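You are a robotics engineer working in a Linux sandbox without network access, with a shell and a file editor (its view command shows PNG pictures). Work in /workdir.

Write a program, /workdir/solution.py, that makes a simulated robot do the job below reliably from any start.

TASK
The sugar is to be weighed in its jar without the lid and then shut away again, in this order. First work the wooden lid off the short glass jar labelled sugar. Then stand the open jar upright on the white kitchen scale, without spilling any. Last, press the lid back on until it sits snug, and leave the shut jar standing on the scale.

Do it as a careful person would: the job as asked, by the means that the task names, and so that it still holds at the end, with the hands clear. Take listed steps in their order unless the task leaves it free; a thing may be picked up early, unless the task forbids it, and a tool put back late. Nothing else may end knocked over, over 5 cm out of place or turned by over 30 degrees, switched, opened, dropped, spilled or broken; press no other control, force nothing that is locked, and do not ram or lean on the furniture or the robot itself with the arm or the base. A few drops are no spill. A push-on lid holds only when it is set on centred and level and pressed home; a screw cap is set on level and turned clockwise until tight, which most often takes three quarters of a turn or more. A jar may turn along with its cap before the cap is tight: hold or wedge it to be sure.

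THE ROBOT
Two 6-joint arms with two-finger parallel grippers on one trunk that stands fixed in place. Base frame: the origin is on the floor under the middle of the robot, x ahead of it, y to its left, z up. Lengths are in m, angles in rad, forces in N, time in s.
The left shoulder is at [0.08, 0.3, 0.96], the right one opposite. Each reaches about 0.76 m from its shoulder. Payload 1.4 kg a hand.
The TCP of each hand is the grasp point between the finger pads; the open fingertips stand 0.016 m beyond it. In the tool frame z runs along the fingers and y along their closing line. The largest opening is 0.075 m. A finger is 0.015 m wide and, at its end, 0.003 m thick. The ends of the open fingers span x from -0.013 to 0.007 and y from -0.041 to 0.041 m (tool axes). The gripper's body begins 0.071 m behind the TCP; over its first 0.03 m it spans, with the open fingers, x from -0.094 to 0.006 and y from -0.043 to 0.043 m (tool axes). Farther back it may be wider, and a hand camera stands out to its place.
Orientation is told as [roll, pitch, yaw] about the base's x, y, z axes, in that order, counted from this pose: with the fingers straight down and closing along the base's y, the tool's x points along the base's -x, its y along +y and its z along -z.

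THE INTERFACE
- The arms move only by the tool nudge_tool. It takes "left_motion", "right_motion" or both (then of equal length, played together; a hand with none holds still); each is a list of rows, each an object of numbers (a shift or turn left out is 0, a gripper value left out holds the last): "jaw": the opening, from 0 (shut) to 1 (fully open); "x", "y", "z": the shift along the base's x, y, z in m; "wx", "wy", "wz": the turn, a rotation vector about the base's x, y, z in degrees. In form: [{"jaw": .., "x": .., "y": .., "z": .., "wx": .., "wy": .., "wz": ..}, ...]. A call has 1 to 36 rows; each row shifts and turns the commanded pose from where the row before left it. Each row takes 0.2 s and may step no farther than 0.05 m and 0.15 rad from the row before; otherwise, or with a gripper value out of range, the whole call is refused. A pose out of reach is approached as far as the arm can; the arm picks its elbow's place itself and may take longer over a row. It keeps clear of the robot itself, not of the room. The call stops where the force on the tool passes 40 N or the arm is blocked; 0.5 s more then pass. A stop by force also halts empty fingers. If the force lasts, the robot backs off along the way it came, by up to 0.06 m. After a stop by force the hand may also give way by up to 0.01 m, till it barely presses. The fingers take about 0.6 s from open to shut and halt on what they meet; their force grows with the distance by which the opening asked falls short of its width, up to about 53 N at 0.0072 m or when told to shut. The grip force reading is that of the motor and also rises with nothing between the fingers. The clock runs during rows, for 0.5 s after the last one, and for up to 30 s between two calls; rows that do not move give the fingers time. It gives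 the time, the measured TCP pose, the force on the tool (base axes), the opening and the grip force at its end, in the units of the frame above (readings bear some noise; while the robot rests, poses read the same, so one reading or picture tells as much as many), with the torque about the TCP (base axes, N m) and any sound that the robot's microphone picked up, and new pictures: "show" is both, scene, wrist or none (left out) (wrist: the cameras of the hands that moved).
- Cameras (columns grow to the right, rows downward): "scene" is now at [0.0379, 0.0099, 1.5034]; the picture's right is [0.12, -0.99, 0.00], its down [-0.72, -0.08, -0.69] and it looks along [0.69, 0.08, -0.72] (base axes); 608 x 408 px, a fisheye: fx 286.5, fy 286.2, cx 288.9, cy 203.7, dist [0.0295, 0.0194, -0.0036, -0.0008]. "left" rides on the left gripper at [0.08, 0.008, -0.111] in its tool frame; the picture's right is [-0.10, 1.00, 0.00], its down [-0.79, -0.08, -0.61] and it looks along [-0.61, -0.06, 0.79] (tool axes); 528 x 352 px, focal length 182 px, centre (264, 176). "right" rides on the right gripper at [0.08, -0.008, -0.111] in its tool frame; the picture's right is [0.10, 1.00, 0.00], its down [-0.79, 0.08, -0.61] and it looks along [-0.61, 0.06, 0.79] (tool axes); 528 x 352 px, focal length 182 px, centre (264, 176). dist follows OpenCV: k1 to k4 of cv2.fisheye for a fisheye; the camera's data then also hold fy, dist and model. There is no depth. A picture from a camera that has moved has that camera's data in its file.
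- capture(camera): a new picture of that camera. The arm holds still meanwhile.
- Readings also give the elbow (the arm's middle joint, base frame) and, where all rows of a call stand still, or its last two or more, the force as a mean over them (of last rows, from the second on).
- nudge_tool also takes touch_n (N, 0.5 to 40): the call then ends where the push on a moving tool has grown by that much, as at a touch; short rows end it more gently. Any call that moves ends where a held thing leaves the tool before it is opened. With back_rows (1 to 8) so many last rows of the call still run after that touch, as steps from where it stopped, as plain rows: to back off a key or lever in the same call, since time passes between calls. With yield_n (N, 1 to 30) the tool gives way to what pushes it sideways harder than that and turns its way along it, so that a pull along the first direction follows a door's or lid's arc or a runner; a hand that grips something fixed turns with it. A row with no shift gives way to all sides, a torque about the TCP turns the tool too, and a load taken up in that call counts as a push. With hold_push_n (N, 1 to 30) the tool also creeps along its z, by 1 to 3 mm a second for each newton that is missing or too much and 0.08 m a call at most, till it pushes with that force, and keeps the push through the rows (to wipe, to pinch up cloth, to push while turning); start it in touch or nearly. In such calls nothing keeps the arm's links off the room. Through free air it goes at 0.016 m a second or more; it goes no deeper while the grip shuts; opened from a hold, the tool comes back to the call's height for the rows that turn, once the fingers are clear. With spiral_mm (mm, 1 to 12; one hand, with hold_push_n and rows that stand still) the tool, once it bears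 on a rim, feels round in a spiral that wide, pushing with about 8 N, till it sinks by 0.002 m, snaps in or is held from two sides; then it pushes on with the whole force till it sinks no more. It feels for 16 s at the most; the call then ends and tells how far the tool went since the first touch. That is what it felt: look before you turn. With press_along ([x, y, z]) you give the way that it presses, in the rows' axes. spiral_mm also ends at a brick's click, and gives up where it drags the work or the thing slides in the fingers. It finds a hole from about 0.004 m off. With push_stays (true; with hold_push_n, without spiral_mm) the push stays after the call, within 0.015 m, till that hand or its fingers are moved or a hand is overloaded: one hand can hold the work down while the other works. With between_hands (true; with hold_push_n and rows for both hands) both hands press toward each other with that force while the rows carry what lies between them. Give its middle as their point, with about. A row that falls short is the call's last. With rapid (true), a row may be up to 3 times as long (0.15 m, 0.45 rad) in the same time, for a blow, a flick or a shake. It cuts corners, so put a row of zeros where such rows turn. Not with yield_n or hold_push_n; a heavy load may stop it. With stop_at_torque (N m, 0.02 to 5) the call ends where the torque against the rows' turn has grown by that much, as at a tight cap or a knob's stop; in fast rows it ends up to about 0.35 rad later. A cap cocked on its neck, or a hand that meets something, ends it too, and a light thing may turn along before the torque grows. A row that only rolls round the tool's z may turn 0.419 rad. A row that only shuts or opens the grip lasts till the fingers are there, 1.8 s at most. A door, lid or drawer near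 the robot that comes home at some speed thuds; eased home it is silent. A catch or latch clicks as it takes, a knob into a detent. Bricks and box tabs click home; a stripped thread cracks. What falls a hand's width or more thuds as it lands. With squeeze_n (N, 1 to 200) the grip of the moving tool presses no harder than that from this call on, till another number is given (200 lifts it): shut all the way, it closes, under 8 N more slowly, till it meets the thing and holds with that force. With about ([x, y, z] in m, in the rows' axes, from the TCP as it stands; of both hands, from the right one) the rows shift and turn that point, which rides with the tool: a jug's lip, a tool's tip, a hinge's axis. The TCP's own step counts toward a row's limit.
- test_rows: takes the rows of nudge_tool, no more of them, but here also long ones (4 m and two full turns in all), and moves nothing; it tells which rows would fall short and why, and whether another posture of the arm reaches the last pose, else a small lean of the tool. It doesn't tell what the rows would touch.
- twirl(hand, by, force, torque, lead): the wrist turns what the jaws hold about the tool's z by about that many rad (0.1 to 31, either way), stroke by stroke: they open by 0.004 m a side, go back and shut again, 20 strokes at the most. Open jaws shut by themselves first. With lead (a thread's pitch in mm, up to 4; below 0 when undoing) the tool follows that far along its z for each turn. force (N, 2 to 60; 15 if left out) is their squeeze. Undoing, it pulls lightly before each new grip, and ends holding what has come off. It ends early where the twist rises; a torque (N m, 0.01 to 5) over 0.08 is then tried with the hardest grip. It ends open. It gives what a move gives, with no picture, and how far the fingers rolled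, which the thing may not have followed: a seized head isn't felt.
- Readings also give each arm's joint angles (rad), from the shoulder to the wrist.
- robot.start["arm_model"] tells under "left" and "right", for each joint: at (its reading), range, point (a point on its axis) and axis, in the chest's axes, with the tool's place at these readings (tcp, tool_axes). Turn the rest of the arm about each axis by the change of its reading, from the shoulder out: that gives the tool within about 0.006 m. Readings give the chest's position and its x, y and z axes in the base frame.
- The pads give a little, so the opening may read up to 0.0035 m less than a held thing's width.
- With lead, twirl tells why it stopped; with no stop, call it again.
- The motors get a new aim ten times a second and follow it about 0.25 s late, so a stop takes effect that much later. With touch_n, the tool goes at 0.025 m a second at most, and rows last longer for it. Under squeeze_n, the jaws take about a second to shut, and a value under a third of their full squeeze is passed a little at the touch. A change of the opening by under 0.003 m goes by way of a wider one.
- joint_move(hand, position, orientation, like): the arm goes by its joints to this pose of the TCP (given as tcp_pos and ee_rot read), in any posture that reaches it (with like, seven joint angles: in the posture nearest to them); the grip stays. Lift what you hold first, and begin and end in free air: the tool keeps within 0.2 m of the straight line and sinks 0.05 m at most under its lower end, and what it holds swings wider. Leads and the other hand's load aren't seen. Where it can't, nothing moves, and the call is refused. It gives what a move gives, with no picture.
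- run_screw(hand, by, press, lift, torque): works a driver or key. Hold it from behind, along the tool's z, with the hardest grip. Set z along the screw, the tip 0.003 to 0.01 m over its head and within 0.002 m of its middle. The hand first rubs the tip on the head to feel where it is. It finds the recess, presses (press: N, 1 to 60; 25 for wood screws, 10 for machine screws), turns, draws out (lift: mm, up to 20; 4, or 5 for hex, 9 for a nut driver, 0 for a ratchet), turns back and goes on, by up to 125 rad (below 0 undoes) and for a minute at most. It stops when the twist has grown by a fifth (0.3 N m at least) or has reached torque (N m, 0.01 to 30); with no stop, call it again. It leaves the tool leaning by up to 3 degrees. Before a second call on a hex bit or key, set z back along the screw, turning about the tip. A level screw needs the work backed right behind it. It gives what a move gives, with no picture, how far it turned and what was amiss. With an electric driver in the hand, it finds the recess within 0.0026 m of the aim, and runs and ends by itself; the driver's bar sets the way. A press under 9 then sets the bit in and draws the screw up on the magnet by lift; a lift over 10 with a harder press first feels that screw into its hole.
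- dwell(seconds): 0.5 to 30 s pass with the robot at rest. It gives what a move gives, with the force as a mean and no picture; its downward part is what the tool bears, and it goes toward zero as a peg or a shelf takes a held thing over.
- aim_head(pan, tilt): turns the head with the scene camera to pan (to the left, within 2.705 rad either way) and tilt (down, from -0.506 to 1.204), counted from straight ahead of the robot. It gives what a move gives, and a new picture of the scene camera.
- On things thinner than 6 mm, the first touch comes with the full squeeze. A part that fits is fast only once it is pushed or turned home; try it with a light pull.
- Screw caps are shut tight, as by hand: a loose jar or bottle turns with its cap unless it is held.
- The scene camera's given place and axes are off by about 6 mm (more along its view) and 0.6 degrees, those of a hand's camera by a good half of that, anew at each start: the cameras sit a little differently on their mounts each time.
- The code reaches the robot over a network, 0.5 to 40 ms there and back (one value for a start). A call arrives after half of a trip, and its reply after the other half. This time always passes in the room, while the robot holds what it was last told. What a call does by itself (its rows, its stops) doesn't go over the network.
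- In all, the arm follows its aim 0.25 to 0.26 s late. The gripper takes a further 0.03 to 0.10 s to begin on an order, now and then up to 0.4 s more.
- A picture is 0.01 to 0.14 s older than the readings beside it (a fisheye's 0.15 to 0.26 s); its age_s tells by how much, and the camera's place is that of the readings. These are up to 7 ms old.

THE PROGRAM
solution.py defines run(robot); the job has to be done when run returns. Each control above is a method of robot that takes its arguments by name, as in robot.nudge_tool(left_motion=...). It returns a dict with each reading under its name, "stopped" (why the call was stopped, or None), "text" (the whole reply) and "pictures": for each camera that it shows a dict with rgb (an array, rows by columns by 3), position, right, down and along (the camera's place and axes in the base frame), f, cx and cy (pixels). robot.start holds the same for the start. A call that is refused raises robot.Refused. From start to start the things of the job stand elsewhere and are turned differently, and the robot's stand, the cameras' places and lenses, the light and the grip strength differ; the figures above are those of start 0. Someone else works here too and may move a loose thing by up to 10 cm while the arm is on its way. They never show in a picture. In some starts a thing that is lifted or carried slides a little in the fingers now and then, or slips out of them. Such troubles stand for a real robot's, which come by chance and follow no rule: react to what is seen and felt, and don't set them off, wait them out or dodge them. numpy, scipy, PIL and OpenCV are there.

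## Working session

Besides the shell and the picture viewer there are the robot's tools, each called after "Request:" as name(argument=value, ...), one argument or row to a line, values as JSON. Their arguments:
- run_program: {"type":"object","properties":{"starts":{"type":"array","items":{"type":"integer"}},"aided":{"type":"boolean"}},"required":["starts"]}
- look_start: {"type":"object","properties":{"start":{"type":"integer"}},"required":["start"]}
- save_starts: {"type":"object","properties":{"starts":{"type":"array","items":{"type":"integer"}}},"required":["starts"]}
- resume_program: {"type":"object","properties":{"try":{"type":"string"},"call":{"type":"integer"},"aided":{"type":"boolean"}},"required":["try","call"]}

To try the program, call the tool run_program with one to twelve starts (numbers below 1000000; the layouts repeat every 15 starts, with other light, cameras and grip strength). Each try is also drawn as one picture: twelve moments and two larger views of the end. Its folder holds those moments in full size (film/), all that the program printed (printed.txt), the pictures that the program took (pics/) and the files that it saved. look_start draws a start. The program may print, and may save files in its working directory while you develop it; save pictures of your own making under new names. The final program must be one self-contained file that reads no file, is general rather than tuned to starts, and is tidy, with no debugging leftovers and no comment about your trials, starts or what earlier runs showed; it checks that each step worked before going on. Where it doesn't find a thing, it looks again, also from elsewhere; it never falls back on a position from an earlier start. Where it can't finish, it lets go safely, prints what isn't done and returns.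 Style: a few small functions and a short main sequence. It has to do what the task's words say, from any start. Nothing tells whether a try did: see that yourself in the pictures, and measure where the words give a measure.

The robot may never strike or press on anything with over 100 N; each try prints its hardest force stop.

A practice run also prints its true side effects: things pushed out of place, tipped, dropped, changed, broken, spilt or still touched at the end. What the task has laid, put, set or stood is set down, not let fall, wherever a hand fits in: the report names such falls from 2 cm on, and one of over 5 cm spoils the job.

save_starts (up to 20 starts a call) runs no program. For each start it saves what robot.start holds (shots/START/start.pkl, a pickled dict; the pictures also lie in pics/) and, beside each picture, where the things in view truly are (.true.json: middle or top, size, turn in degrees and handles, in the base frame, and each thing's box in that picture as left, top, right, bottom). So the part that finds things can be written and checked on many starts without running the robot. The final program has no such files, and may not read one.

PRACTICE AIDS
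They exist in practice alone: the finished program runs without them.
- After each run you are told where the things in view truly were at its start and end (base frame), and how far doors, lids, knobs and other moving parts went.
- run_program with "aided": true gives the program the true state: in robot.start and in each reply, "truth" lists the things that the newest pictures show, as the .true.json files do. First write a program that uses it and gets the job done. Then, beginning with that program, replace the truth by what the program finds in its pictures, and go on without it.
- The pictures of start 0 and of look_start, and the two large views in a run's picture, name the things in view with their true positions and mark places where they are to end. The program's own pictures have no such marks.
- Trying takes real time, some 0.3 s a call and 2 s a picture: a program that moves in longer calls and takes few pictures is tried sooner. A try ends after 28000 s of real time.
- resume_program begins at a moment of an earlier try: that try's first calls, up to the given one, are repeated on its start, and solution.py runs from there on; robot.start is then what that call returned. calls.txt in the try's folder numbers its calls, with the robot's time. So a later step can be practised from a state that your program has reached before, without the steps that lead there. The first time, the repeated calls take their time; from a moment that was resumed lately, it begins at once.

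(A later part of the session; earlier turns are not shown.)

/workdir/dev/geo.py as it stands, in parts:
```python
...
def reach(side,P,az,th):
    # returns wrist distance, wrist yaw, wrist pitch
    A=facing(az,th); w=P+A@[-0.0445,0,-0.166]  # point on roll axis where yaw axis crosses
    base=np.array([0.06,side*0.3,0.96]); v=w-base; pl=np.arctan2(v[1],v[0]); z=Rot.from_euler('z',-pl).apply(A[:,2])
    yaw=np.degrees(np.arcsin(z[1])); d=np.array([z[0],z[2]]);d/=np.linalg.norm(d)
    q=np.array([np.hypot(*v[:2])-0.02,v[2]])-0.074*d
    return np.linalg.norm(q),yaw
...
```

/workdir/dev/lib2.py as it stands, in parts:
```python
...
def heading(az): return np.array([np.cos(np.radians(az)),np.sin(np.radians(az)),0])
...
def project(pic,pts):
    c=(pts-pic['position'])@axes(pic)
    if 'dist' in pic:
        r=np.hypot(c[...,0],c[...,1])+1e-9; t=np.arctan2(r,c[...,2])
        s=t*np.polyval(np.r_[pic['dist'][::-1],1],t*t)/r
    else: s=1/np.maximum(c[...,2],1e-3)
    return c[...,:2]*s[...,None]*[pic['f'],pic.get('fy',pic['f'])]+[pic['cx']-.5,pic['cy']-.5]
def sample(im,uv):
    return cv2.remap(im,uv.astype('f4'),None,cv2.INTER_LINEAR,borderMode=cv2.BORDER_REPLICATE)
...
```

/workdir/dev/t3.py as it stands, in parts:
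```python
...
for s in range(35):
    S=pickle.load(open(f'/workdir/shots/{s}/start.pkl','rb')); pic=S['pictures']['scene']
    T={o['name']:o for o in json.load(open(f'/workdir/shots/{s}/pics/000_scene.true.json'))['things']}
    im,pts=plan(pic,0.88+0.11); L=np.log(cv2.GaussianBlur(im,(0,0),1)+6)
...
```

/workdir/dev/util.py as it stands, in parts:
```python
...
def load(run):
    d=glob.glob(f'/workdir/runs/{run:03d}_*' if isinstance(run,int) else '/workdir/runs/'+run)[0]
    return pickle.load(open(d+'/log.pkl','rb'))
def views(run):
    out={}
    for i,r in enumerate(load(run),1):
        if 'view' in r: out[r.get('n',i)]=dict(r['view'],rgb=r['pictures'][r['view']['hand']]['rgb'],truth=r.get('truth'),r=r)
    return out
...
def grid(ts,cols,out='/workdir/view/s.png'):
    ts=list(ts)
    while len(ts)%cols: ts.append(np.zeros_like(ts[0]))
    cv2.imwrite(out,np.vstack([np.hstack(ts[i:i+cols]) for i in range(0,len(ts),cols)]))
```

View /workdir/view/s.png

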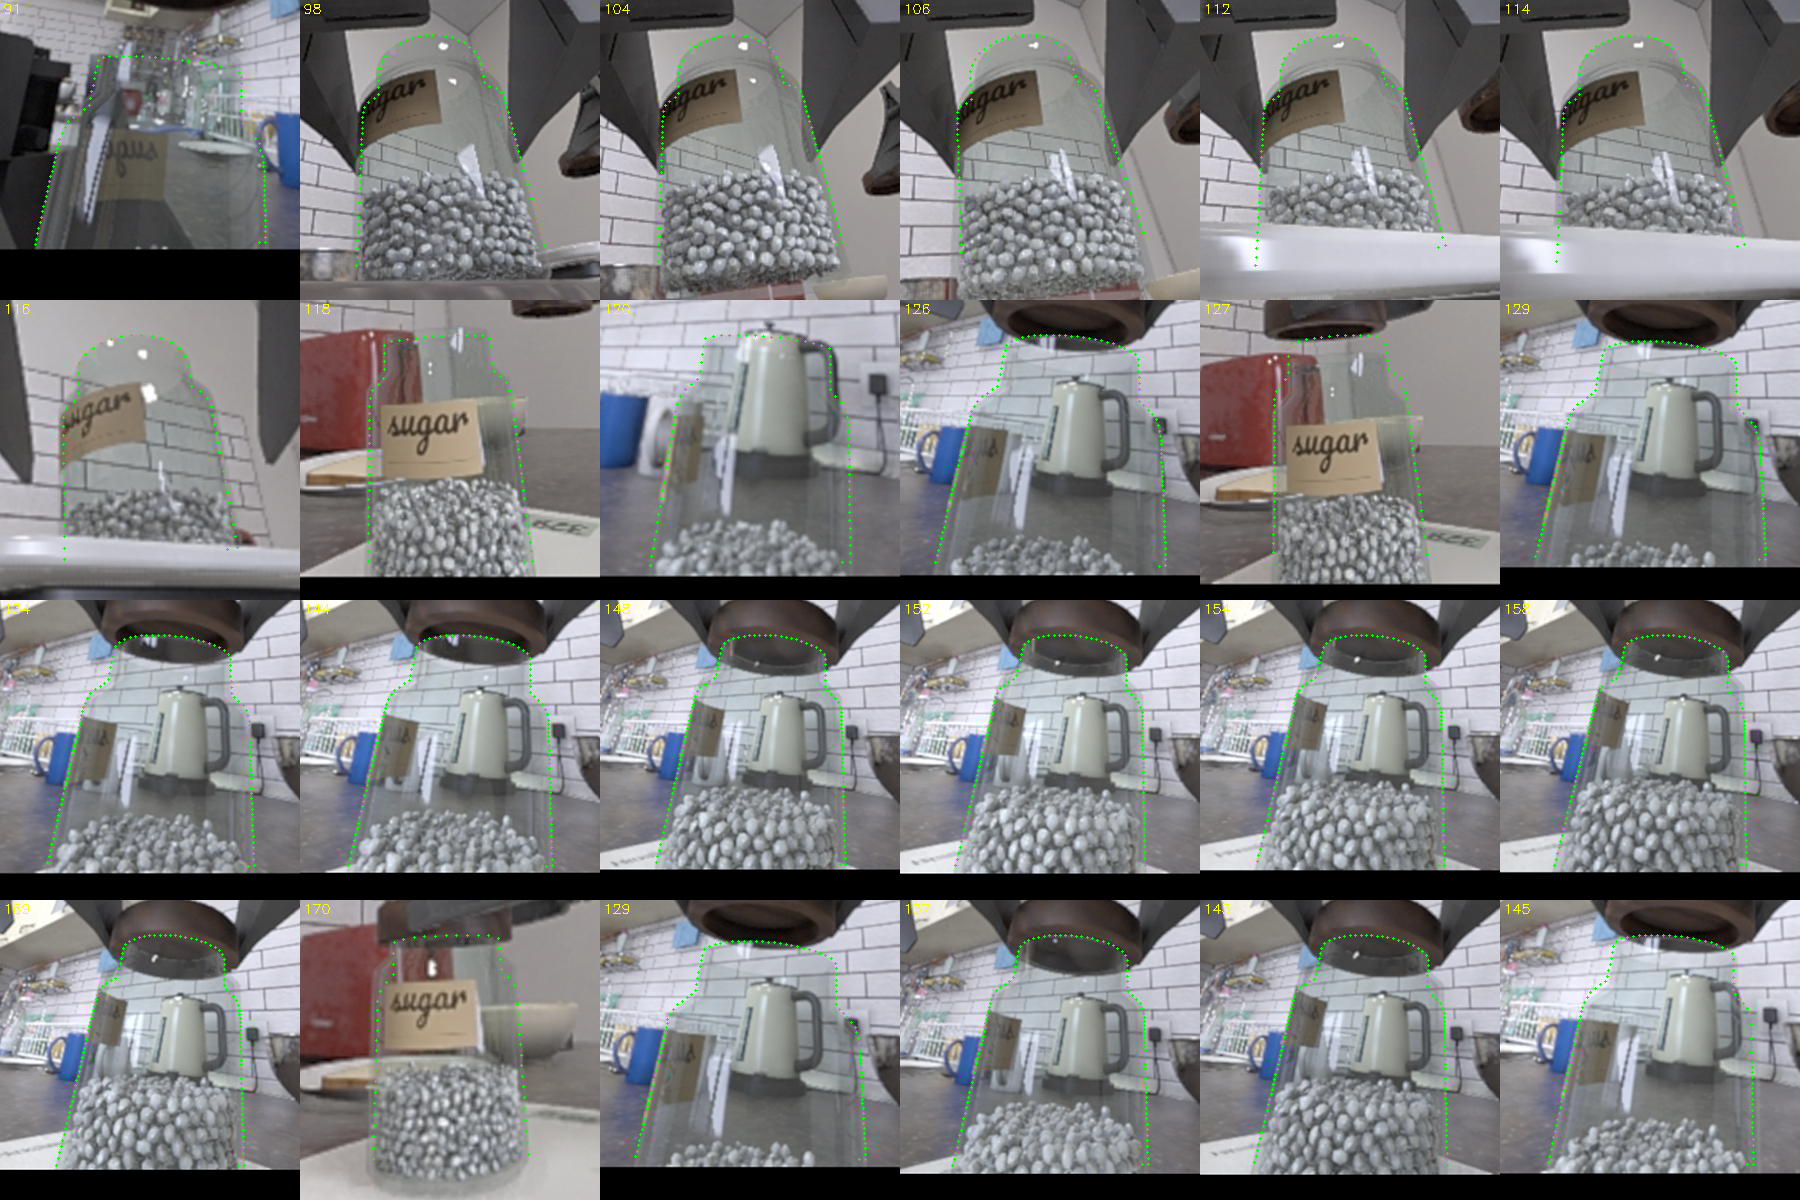

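```bash
cd /workdir/dev; cat > t8.py <<'E'
from util import *
import json
CELL=0.002
def plan(pic,z):
    x,y=np.meshgrid(np.arange(0.3,0.95,CELL),np.arange(-0.45,0.45,CELL),indexing='ij')
    pts=np.stack([x,y,np.full_like(x,z)],-1)
    return sample(pic['rgb'].astype('f4'),project(pic,pts)),pts
ts=[]
for s in range(15):
    S=pickle.load(open(f'/workdir/shots/{s}/start.pkl','rb')); pic=S['pictures']['scene']
    T={o['name']:o for o in json.load(open(f'/workdir/shots/{s}/pics/000_scene.true.json'))['things']}
    im,pts=plan(pic,0.88)
    t=np.ascontiguousarray((255*(im[::-1,::-1,::-1]/255)**.7).astype('u1')); cv2.putText(t,str(s),(3,15),0,.5,(0,255,255)); ts.append(t)
    print(s,{k:v['centre'] for k,v in T.items()})
grid(ts,4)
E
python t8.py
```

```text
Traceback (most recent call last):
  File "/workdir/dev/t8.py", line 14, in <module>
    print(s,{k:v['centre'] for k,v in T.items()})
               ~^^^^^^^^^^
KeyError: 'centre'
```

View /workdir/view/s.png

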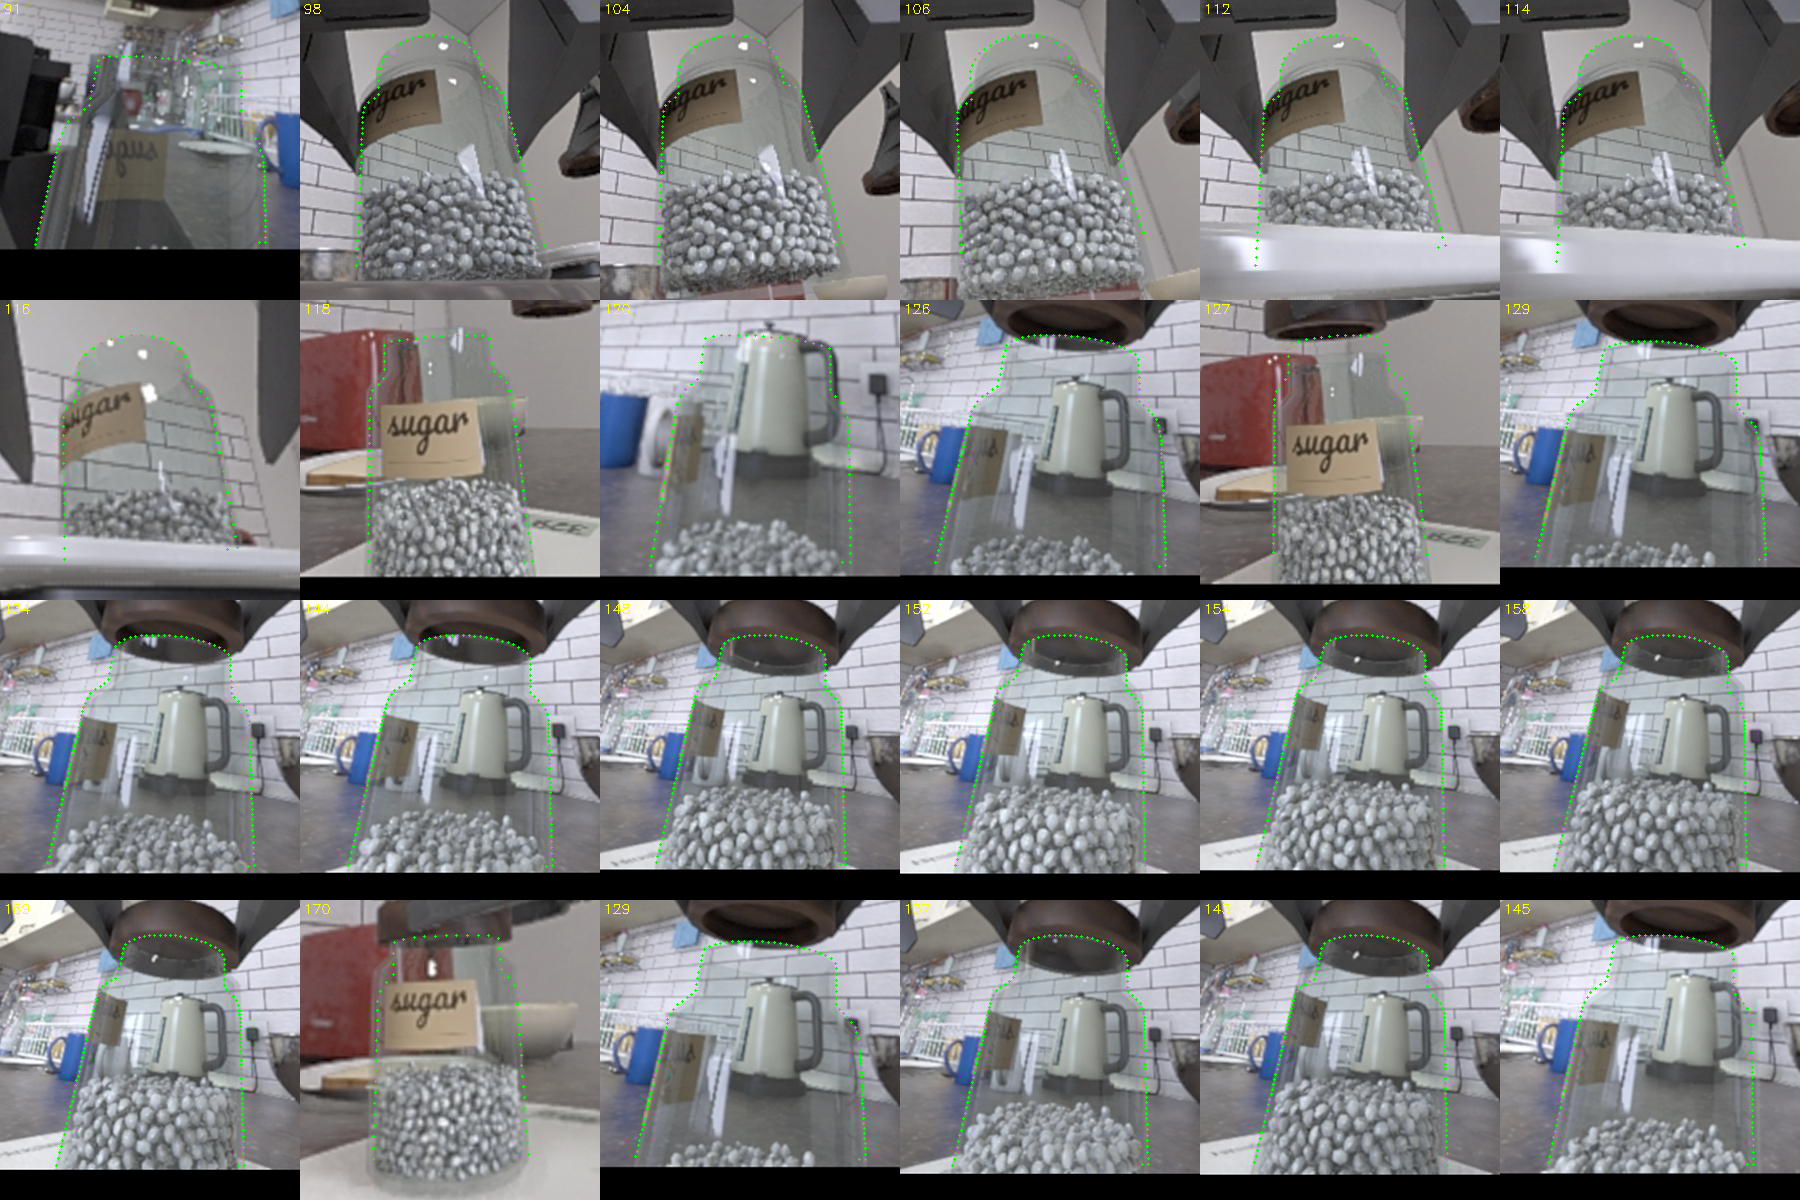

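```bash
cd /workdir/dev; sed -i "s/v\['centre'\] for/v.get('centre',v.get('top')) for/" t8.py; python t8.py | cut -c1-400
```

```text
0 {'sugar jar': [0.513, -0.002, 0.934], 'kitchen scale pan': [0.58, -0.162, 0.898], 'kitchen scale': [0.58, -0.18, 0.889], 'cutlery drawer': [0.698, 0.285, 0.743], 'sugar jar lid': [0.513, -0.002, 0.987], 'left food cupboard door': [0.513, -0.214, 0.475], 'slice of bread': [0.834, -0.35, 0.893], 'side plate': [0.835, -0.35, 0.89], 'teaspoon': [0.805, 0.405, 0.887]}
1 {'sugar jar': [0.672, 0.193, 0.934], 'kitchen scale pan': [0.68, -0.112, 0.898], 'sugar jar lid': [0.672, 0.193, 0.987], 'kitchen scale': [0.68, -0.13, 0.889], 'cutlery drawer': [0.798, 0.335, 0.743]}
2 {'sugar jar': [0.67, 0.072, 0.934], 'kitchen scale pan': [0.63, -0.112, 0.898], 'kitchen scale': [0.63, -0.13, 0.889], 'sugar jar lid': [0.67, 0.072, 0.987], 'cutlery drawer': [0.748, 0.335, 0.743]}
3 {'sugar jar': [0.584, 0.248, 0.934], 'kitchen scale pan': [0.63, -0.062, 0.898], 'sugar jar lid': [0.584, 0.248, 0.987], 'kitchen scale tare button': [0.685, -0.166, 0.899], 'kitchen scale': [0.63, -0.08, 0.889], 'cutlery drawer': [0.748, 0.385, 0.743]}
4 {'sugar jar': [0.673, 0.11, 0.934], 'kitchen scale pan': [0.63, -0.062, 0.898], 'kitchen scale tare button': [0.685, -0.166, 0.899], 'kitchen scale': [0.63, -0.08, 0.889], 'sugar jar lid': [0.673, 0.11, 0.987], 'cutlery drawer': [0.748, 0.385, 0.743]}
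5 {'sugar jar': [0.619, 0.2, 0.934], 'kitchen scale pan': [0.63, -0.112, 0.898], 'sugar jar lid': [0.619, 0.2, 0.987], 'kitchen scale': [0.63, -0.13, 0.889], 'kitchen scale tare button': [0.685, -0.216, 0.899], 'cutlery drawer': [0.748, 0.335, 0.743]}
6 {'sugar jar': [0.687, 0.116, 0.934], 'kitchen scale pan': [0.58, -0.112, 0.898], 'kitchen scale': [0.58, -0.13, 0.889], 'cutlery drawer': [0.698, 0.335, 0.743], 'sugar jar lid': [0.687, 0.116, 0.987], 'slice of bread': [0.834, -0.3, 0.893], 'side plate': [0.835, -0.3, 0.89], 'left food cupboard door': [0.513, -0.164, 0.475], 'egg': [0.791, -0.513, 0.908]}
7 {'sugar jar': [0.581, 0.047, 0.934], 'kitchen scale pan': [0.63, -0.112, 0.898], 'kitchen scale': [0.63, -0.13, 0.889], 'sugar jar lid': [0.581, 0.047, 0.987], 'cutlery drawer': [0.748, 0.335, 0.743]}
8 {'sugar jar': [0.641, 0.111, 0.934], 'kitchen scale pan': [0.58, -0.062, 0.898], 'kitchen scale tare button': [0.635, -0.166, 0.899], 'kitchen scale': [0.58, -0.08, 0.889], 'sugar jar lid': [0.641, 0.111, 0.987], 'cutlery drawer': [0.698, 0.385, 0.743], 'egg': [0.791, -0.463, 0.908], 'slice of bread': [0.834, -0.25, 0.893], 'side plate': [0.835, -0.25, 0.89], 'cereal bowl': [0.81, -0.46, 0.914]}
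9 {'sugar jar': [0.571, 0.242, 0.934], 'kitchen scale pan': [0.63, -0.062, 0.898], 'sugar jar lid': [0.571, 0.242, 0.987], 'kitchen scale tare button': [0.685, -0.166, 0.899], 'kitchen scale': [0.63, -0.08, 0.889], 'cutlery drawer': [0.748, 0.385, 0.743]}
10 {'sugar jar': [0.641, 0.103, 0.934], 'kitchen scale pan': [0.68, -0.062, 0.898], 'sugar jar lid': [0.641, 0.103, 0.987], 'kitchen scale': [0.68, -0.08, 0.889], 'kitchen scale tare button': [0.735, -0.166, 0.899], 'cutlery drawer': [0.798, 0.385, 0.743]}
11 {'sugar jar': [0.676, 0.093, 0.934], 'kitchen scale pan': [0.68, -0.062, 0.898], 'kitchen scale': [0.68, -0.08, 0.889], 'sugar jar lid': [0.676, 0.093, 0.987], 'kitchen scale tare button': [0.735, -0.166, 0.899], 'cutlery drawer': [0.798, 0.385, 0.743]}
12 {'sugar jar': [0.646, 0.136, 0.934], 'kitchen scale pan': [0.63, -0.112, 0.898], 'kitchen scale': [0.63, -0.13, 0.889], 'sugar jar lid': [0.646, 0.136, 0.987], 'cutlery drawer': [0.748, 0.335, 0.743]}
13 {'sugar jar': [0.682, 0.036, 0.934], 'kitchen scale pan': [0.68, -0.112, 0.898], 'kitchen scale': [0.68, -0.13, 0.889], 'kitchen scale tare button': [0.735, -0.216, 0.899], 'sugar jar lid': [0.682, 0.036, 0.987], 'cutlery drawer': [0.798, 0.335, 0.743]}
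14 {'sugar jar': [0.579, 0.1, 0.934], 'kitchen scale pan': [0.63, -0.062, 0.898], 'sugar jar lid': [0.579, 0.1, 0.987], 'kitchen scale tare button': [0.685, -0.166, 0.899], 'kitchen scale': [0.63, -0.08, 0.889], 'cutlery drawer': [0.748, 0.385, 0.743]}
```

View /workdir/view/s.png

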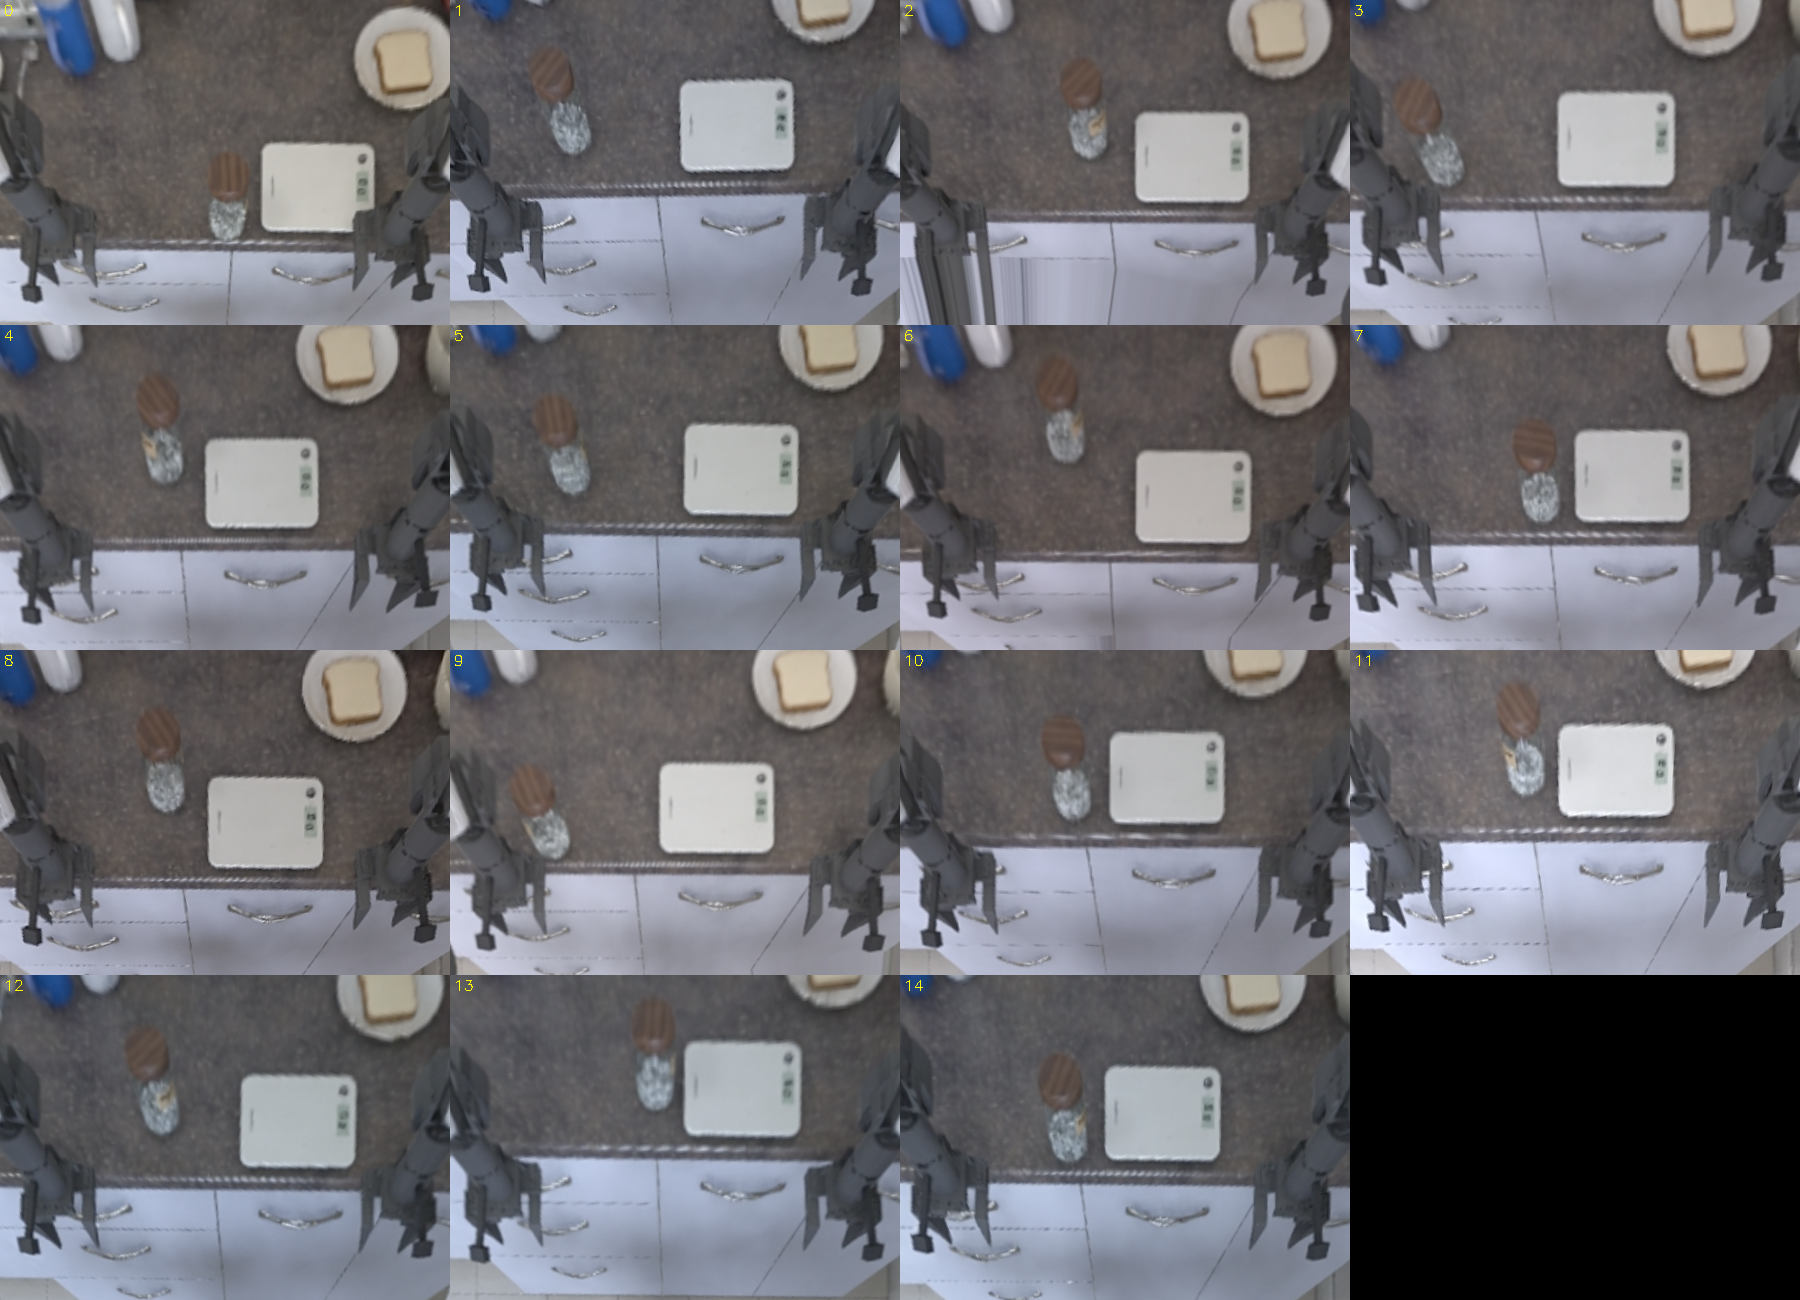

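```bash
cd /workdir/dev; cat kin.py; cat geo2.py | head -60; python - <<'E'
import pickle
S=pickle.load(open('/workdir/shots/0/start.pkl','rb')); print(S['arm_model']['left']); print(S.keys())
from util import *
for r in load('012_start4')[-6:]+load('011_start4')[:8]:
    print(r['n'],r.get('heard'),r['stopped'],[k for k in r if not k.startswith(('left','right'))])
E
```

```text
import numpy as np, pickle
from scipy.spatial.transform import Rotation as Rot
from scipy.optimize import least_squares
S=pickle.load(open('/workdir/shots/0/start.pkl','rb'))
M=S['arm_model']
J=[0,1,3,4,5,6]
def fk(h,q,full=False):
    m=M[h]; R=np.eye(3); t=np.zeros(3); pts=[]
    for k,j in enumerate(J):
        a=np.array(m['axis'][j]);a/=np.linalg.norm(a); p=np.array(m['point'][j])
        pts.append(R@p+t+[0,0,.96])
        Q=Rot.from_rotvec(a*(q[k]-m['at'][j])).as_matrix()
        t=t+R@(p-Q@p); R=R@Q
    P=R@np.array(m['tcp'])+t+[0,0,.96]; A=R@np.array(m['tool_axes']).T
    return (P,A,pts) if full else (P,A)
R0=np.diag([-1.,1,-1])
def ori(az,th,roll=0):
    return Rot.from_euler('ZY',[az,-th],degrees=True).as_matrix()@R0@Rot.from_euler('z',roll,degrees=True).as_matrix()
def ik(h,P,A,q0=None):
    m=M[h]; lo=np.array([m['range'][j][0] for j in J]); hi=np.array([m['range'][j][1] for j in J])
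    if q0 is None: q0=np.array([m['at'][j] for j in J])
    def r(q):
        p,a=fk(h,q); return np.r_[(p-P)*5,Rot.from_matrix(a@A.T).as_rotvec()]
    s=least_squares(r,np.clip(q0,lo+1e-3,hi-1e-3),bounds=(lo,hi))
    return s.x,np.linalg.norm(s.fun),np.min(np.minimum(s.x-lo,hi-s.x))
if __name__=='__main__':
    np.set_printoptions(precision=2,suppress=True)
    for name,h,P in [('R mid jar','right',(0.55,0.03,0.93)),('L mid lid','left',(0.55,0.03,0.99)),('R far pan jar','right',(0.68,-0.062,0.96)),('R far pan lid','right',(0.68,-0.062,1.02)),('L far pan lid','left',(0.68,-0.112,1.02)),('L far pan jar','left',(0.68,-0.112,0.96))]:
        print(name,P)
        s=1 if h=='right' else -1
        for roll in (0,180):
          for th in (30,45,60,75,90):
            row=''
            for az in range(-15,136,15):
                A=ori(s*az,th,roll)
                best=min((ik(h,np.array(P),A,q0) for q0 in ([None] if roll==0 else [np.array([.3,1.,1,0.5,.5,1.5]),np.array([.3,1.,1,0.5,2.5,-1.5]),np.array([.3,1.,1,0.5,.5,-1.5]),np.array([.3,1.,1,0.5,2.5,1.5])])),key=lambda z:z[1])
                row+=f'{az:4d}:'+(f'{best[2]:.2f}' if best[1]<2e-3 else ' -- ')
            if '.' in row: print('  roll',roll,'th',th,row)
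from geo import *
def cloud(gap):
    P=[]
    for z in np.arange(-0.06,0.0161,0.002):
        top=np.interp(z,[-0.06,-0.046,-0.038,-0.028,0.016],[-0.094,-0.092,-0.066,-0.051,-0.005])
        t=np.interp(z,[-0.06,-0.048,-0.03,-0.0107,0.016],[0.033,0.023,0.0155,0.0074,0.003])
        for x in np.linspace(top,0.006,int((0.006-top)/0.002)+2):
            for y in (0,t) if top<x<0.006 else np.linspace(0,t,6):
                P+= [(x,gap/2+y,z),(x,-gap/2-y,z)]
    for z in np.arange(-0.1,-0.059,0.005):
      for x in np.arange(-0.094,0.007,0.004):
        for y in np.arange(-0.05,0.051,0.004): P.append((x,y,z))
    for x in np.arange(0,0.1,0.004): P.append((x,0,-0.11))
    return np.array(P)
def clear(thj,hj,sj,thl,sl,S):
    a=cloud(0.07)@facing(0,thj).T+[-sj,0,hj]; T=cKDTree(a)
    b=cloud(0.075)@facing(S,thl).T-sl*heading(S)+[0,0,0.108]
    return min(T.query(b+[0,0,dz])[0].min() for dz in (0,0.02))
for thj,hj,sj in ((90,.02,.008),(90,.025,.008),(90,.03,.008),(85,.02,.008),(95,.025,.008),(100,.03,.008)):
    for thl in (70,76):
        print(thj,hj,sj,thl,[(S,int(1e3*clear(thj,hj,sj,thl,0.006,S))) for S in (80,90,100,110,120,130)])
for P in ((0.68,-0.112),(0.68,-0.062)):
  for th in (70,76,80,84,90): print('L pan',P,th,[(az,int(1e3*reach(1,np.r_[P,0.966]-0.006*heading(az),az,th)[0])) for az in (-15,-25,-35,-45)])
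for P in ((0.68,-0.112),(0.68,-0.062)):
  for th in (60,70,76): print('R pan',P,th,[(az,int(1e3*reach(-1,np.r_[P,1.03]-0.006*heading(az),az,th)[0])) for az in (10,20,30,45,60)])
for P in ((0.633,0.086),(0.633,0.036),(0.533,0.0)):
  for th in (70,76,80): print('R W',P,th,[(az,int(1e3*reach(-1,np.r_[P,1.0]-0.006*heading(az),az,th)[0])) for az in (40,50,60,70,80)])
  for th in (68,90): print('L W',P,th,[(az,int(1e3*r[0]),int(r[1])) for az in (-20,-30,-40,-50) for r in [reach(1,np.r_[P,.92]-0.006*heading(az),az,th)]])
for P in ((0.69,0.1),(0.75,0.1),(0.79,0.1),(0.75,0.25)):
  az=np.degrees(np.arctan2(P[1]-.3,P[0]-.06))
  print('L jar',P,[(th,int(1e3*reach(1,np.r_[P,0.945]-0.008*heading(az),az,th)[0])) for th in (60,68,74)])
{'at': [0.00593, 0.46478, 0.0, 1.62228, 1.05854, 1.57586, -0.00436], 'range': [[-2.58309, 3.01942], [-1.53589, 2.05949], [0.0, 0.0], [0.03491, 3.05433], [-1.53589, 1.53589], [0.03491, 3.10669], [-2.05949, 2.05949]], 'point': [[0.06, 0.3, -0.0409], [0.08, 0.2999, 0.0], [0.08, 0.2999, 0.0], [0.1983, 0.2991, 0.236], [0.441, 0.2977, 0.1673], [0.4802, 0.2975, 0.0931], [0.4406, 0.2979, 0.058]], 'axis': [[0.0, 0.0, -1.0], [0.006, 1.0, 0.0], [0.0, 0.0, 0.0], [0.006, 1.0, 0.0], [0.006, 1.0, 0.0], [1.0, -0.006, -0.0039], [0.0039, -0.005, 1.0]], 'slides': [False, False, False, False, False, False, False], 'tcp': [0.3961, 0.299, -0.0729], 'tool_axes': [[-0.9999, 0.0103, 0.0039], [0.0104, 0.9999, 0.005], [-0.0039, 0.005, -1.0]]}
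dict_keys(['stopped', 'text', 'time', 'left_tcp_pos', 'left_ee_rot', 'left_contact_force', 'left_ft_torque', 'left_finger_gap', 'left_grip_force', 'left_joint angles', 'left_elbow', 'right_tcp_pos', 'right_ee_rot', 'right_contact_force', 'right_ft_torque', 'right_finger_gap', 'right_grip_force', 'right_joint angles', 'right_elbow', 'chest position', 'chest axes', 'head pan, tilt', 'pictures', 'arm_model'])
165 None None ['stopped', 'text', 'time', 'chest position', 'chest axes', 'head pan, tilt', 'truth', 'pictures', 'args', 'n']
166 None None ['stopped', 'text', 'time', 'chest position', 'chest axes', 'head pan, tilt', 'truth', 'pictures', 'args', 'n']
167 None None ['stopped', 'text', 'time', 'chest position', 'chest axes', 'head pan, tilt', 'truth', 'pictures', 'args', 'n']
168 snap None ['stopped', 'text', 'time', 'chest position', 'chest axes', 'head pan, tilt', 'heard', 'truth', 'pictures', 'args', 'n']
169 None None ['stopped', 'text', 'time', 'chest position', 'chest axes', 'head pan, tilt', 'truth', 'pictures', 'args', 'n', 'view']
170 None None ['stopped', 'text', 'time', 'chest position', 'chest axes', 'head pan, tilt', 'truth', 'pictures', 'args', 'n', 'view']
83 None None ['stopped', 'text', 'time', 'chest position', 'chest axes', 'head pan, tilt', 'truth', 'pictures', 'args', 'n']
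84 None None ['stopped', 'text', 'time', 'chest position', 'chest axes', 'head pan, tilt', 'truth', 'pictures', 'args', 'n']
85 None None ['stopped', 'text', 'time', 'chest position', 'chest axes', 'head pan, tilt', 'truth', 'pictures', 'args', 'n']
86 None None ['stopped', 'text', 'time', 'chest position', 'chest axes', 'head pan, tilt', 'truth', 'pictures', 'args', 'n']
87 pop None ['stopped', 'text', 'time', 'chest position', 'chest axes', 'head pan, tilt', 'heard', 'truth', 'pictures', 'args', 'n']
88 None None ['stopped', 'text', 'time', 'chest position', 'chest axes', 'head pan, tilt', 'truth', 'pictures', 'args', 'n']
89 None None ['stopped', 'text', 'time', 'chest position', 'chest axes', 'head pan, tilt', 'truth', 'pictures', 'args', 'n']
90 None None ['stopped', 'text', 'time', 'chest position', 'chest axes', 'head pan, tilt', 'truth', 'pictures', 'args', 'n']
```

```bash
cd /workdir/dev; cat geo.py | head -40; python - <<'E'
from geo import *
for P in ((0.68,-0.112),(0.665,-0.10),(0.68,-0.062),(0.58,-0.162)):
  for th in (68,72,76,80,84): print('L pan',P,th,[(az,int(1e3*reach(1,np.r_[P,0.98]-0.007*heading(az),az,th)[0])) for az in (-20,-28,-35,-45)])
E
grep -h "look" /workdir/runs/009_start4/printed.txt /workdir/runs/009_start11/printed.txt /workdir/runs/011_start4/printed.txt
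```

```text
from lib import *
from scipy.spatial import cKDTree
def cloud(gap):
    P=[]
    for z in np.arange(-0.07,0.0161,0.002):
        top=np.interp(z,[-0.07,-0.045,0.016],[-0.094,-0.09,-0.005])
        t=np.interp(z,[-0.07,-0.06,-0.0107,0.016],[0.033,0.033,0.0074,0.003])
        for x in np.linspace(top,0.006,int((0.006-top)/0.002)+2):
            for y in (0,t) if top<x<0.006 else np.linspace(0,t,6):
                P+= [(x,gap/2+y,z),(x,-gap/2-y,z)]
    for x in np.arange(-0.094,0.007,0.004):
        for y in np.arange(-0.06,0.061,0.004): P.append((x,y,-0.06))
    return np.array(P)
def clear(thj,hj,sj,thl,sl,S):
    a=cloud(0.07)@facing(0,thj).T+[-sj,0,hj]; T=cKDTree(a)
    b=cloud(0.075)@facing(S,thl).T-sl*heading(S)+[0,0,0.109]
    return min(T.query(b+[0,0,dz])[0].min() for dz in (0,0.02))
def reach(side,P,az,th):
    # returns wrist distance, wrist yaw, wrist pitch
    A=facing(az,th); w=P+A@[-0.0445,0,-0.166]  # point on roll axis where yaw axis crosses
    base=np.array([0.06,side*0.3,0.96]); v=w-base; pl=np.arctan2(v[1],v[0]); z=Rot.from_euler('z',-pl).apply(A[:,2])
    yaw=np.degrees(np.arcsin(z[1])); d=np.array([z[0],z[2]]);d/=np.linalg.norm(d)
    q=np.array([np.hypot(*v[:2])-0.02,v[2]])-0.074*d
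    return np.linalg.norm(q),yaw
if __name__=='__main__':
    for thj,hj in ((68,.07),(65,.06),(75,.078)):
      for sj in (0.008,0.02,0.028):
        print('jar th',thj,'short',sj,[ (S,int(1e3*clear(thj,hj,sj,75,0.007,S))) for S in (120,130,140,150,160,170,180)])
    for Wp in ((0.635,0.085),(0.62,0.02),(0.585,0.085),(0.535,0.085),(0.535,-0.015)):
        print(Wp)
        for th in (70,80,90): print('  R lid',th,[(az,int(1e3*reach(-1,np.r_[Wp,0.989]-0.007*heading(az),az,th)[0])) for az in range(40,101,10)])
        for th in (68,): print('  L jar',th,[(az,int(1e3*r[0]),int(r[1])) for az in range(-50,-101,-10) for r in [reach(1,np.r_[Wp,0.95]-0.025*heading(az),az,th)]])
    import kin
    q,e,m=kin.ik('right',np.array([.635,.085,.989]),facing(50,80)); print(q*100,e,reach(-1,np.array([.635,.085,.989]),50,80),np.linalg.norm(np.subtract(*[kin.fk('right',q,True)[2][k] for k in (1,3)]))*1e3)
L pan (0.68, -0.112) 68 [(-20, 538), (-28, 534), (-35, 533), (-45, 537)]
L pan (0.68, -0.112) 72 [(-20, 526), (-28, 522), (-35, 521), (-45, 525)]
L pan (0.68, -0.112) 76 [(-20, 515), (-28, 510), (-35, 509), (-45, 513)]
L pan (0.68, -0.112) 80 [(-20, 505), (-28, 501), (-35, 500), (-45, 504)]
L pan (0.68, -0.112) 84 [(-20, 497), (-28, 492), (-35, 491), (-45, 495)]
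L pan (0.665, -0.1) 68 [(-20, 520), (-28, 516), (-35, 515), (-45, 519)]
L pan (0.665, -0.1) 72 [(-20, 508), (-28, 503), (-35, 502), (-45, 506)]
L pan (0.665, -0.1) 76 [(-20, 497), (-28, 492), (-35, 491), (-45, 495)]
L pan (0.665, -0.1) 80 [(-20, 487), (-28, 482), (-35, 481), (-45, 485)]
L pan (0.665, -0.1) 84 [(-20, 478), (-28, 473), (-35, 472), (-45, 477)]
L pan (0.68, -0.062) 68 [(-20, 511), (-28, 508), (-35, 508), (-45, 514)]
L pan (0.68, -0.062) 72 [(-20, 498), (-28, 495), (-35, 496), (-45, 502)]
L pan (0.68, -0.062) 76 [(-20, 487), (-28, 484), (-35, 484), (-45, 491)]
L pan (0.68, -0.062) 80 [(-20, 477), (-28, 474), (-35, 474), (-45, 481)]
L pan (0.68, -0.062) 84 [(-20, 469), (-28, 465), (-35, 466), (-45, 472)]
L pan (0.58, -0.162) 68 [(-20, 500), (-28, 492), (-35, 488), (-45, 487)]
L pan (0.58, -0.162) 72 [(-20, 488), (-28, 479), (-35, 475), (-45, 474)]
L pan (0.58, -0.162) 76 [(-20, 477), (-28, 468), (-35, 464), (-45, 463)]
L pan (0.58, -0.162) 80 [(-20, 467), (-28, 458), (-35, 453), (-45, 452)]
L pan (0.58, -0.162) 84 [(-20, 458), (-28, 449), (-35, 445), (-45, 444)]
  look 5 left turn [ 0.3 -1.5 -1.1] 0.18
  look 7 left turn [ 1.2 -1.7 -0.7] 0.25
  look 17 left turn [ 1.2 -1.5 -0.8] 0.31
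  look 22 left turn [ 1.2 -1.4 -0.6] 0.32
  look 26 left turn [ 1.2 -1.3 -0.5] 0.3
  look 38 left turn [ 1.3 -1.1 -0.5] 0.29
  look 40 left turn [ 1.1 -1.8 -0.7] 0.23
  look 51 left turn [ 1.  -1.9 -0.5] 0.24
  look 57 left turn [ 1.1 -1.9 -0.2] 0.37
  look 68 right turn [-1.1  7.6  0.5] 0.28
  look 71 right turn [-2.6  7.4  0.7] 0.36
  look 75 right turn [-3.2  7.   1.3] 0.35
  look 81 right turn [-3.4  7.2  1. ] 0.32
  look 99 right turn [-3.3  7.6  0.6] 0.34
  look 101 right turn [-3.5  8.2  1.6] 0.36
  look 5 left turn [1.3 2.5 1.4] 0.19
  look 7 left turn [0.4 3.  1.1] 0.25
  look 17 left turn [0.5 3.  1.3] 0.23
  look 21 left turn [0.5 2.9 1.3] 0.26
  look 24 left turn [0.5 2.8 1.3] 0.28
  look 37 left turn [0.5 3.3 1.3] 0.3
  look 39 left turn [0.5 3.6 1.2] 0.24
  look 51 left turn [0.5 4.3 1.5] 0.31
  look 62 left turn [-0.1  4.   0.6] 0.44
  look 70 right turn [-2.3  4.6 -2.5] 0.32
  look 75 right turn [-2.4  4.7 -2.3] 0.3
  look 78 right turn [-2.6  4.7 -2.4] 0.35
  look 88 right turn [-2.7  4.5 -2.6] 0.36
  look 92 right turn [-2.6  4.5 -2.6] 0.36
  look 94 right turn [-2.6  4.5 -2.5] 0.32
  look 91 right turn [-3.4  7.2  1.2] 0.33
  look 98 left turn [ 1.1 -1.9 -0.3] 0.33
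  look 104 left turn [ 1.4 -1.9 -0.4] 0.25
  look 106 left turn [ 1.5 -1.8 -0.3] 0.23
  look 112 left turn [ 1.3 -1.9 -0.1] 0.28
  look 114 left turn [ 1.2 -1.7  0.1] 0.33
  look 116 left turn [ 1.4 -1.7 -0.3] 0.25
  look 118 left turn [ 0.8 -2.1 -0.4] 0.3
  look 120 right turn [-1.6  7.5  1.2] 0.29
  look 126 right turn [-1.9  7.6  0.7] 0.32
  look 127 left turn [ 0.9 -2.2 -0.4] 0.29
```

```bash
cd /workdir/dev; cat > t9.py <<'E'
from util import *
CELL=0.002
def plan(pic,z):
    x,y=np.meshgrid(np.arange(0.3,0.95,CELL),np.arange(-0.45,0.45,CELL),indexing='ij')
    pts=np.stack([x,y,np.full_like(x,z)],-1)
    return sample(pic['rgb'].astype('f4'),project(pic,pts)),pts
ts=[]
for run in ('009_start4','009_start11'):
    v=views(run)[5]; print(v['tcp'],v['position'])
    ts.append(cv2.resize(v['rgb'][::-1,::-1,::-1],(600,400)))
    im,pts=plan(v,0.898)
    ts.append(cv2.resize(np.ascontiguousarray((255*(im[::-1,::-1,::-1]/255)**.7).astype('u1')),(600,400)))
    h=[r for r in load(run) if r['args'][0]=='aim_head'][0]['pictures']['scene']
    ts.append(cv2.resize(h['rgb'][...,::-1],(600,400)))
grid(ts,3)
E
python t9.py
```

```text
[0.5 0.1 1.1] [0.3 0.2 1.2]
[0.5 0.1 1.1] [0.4 0.2 1.2]
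```

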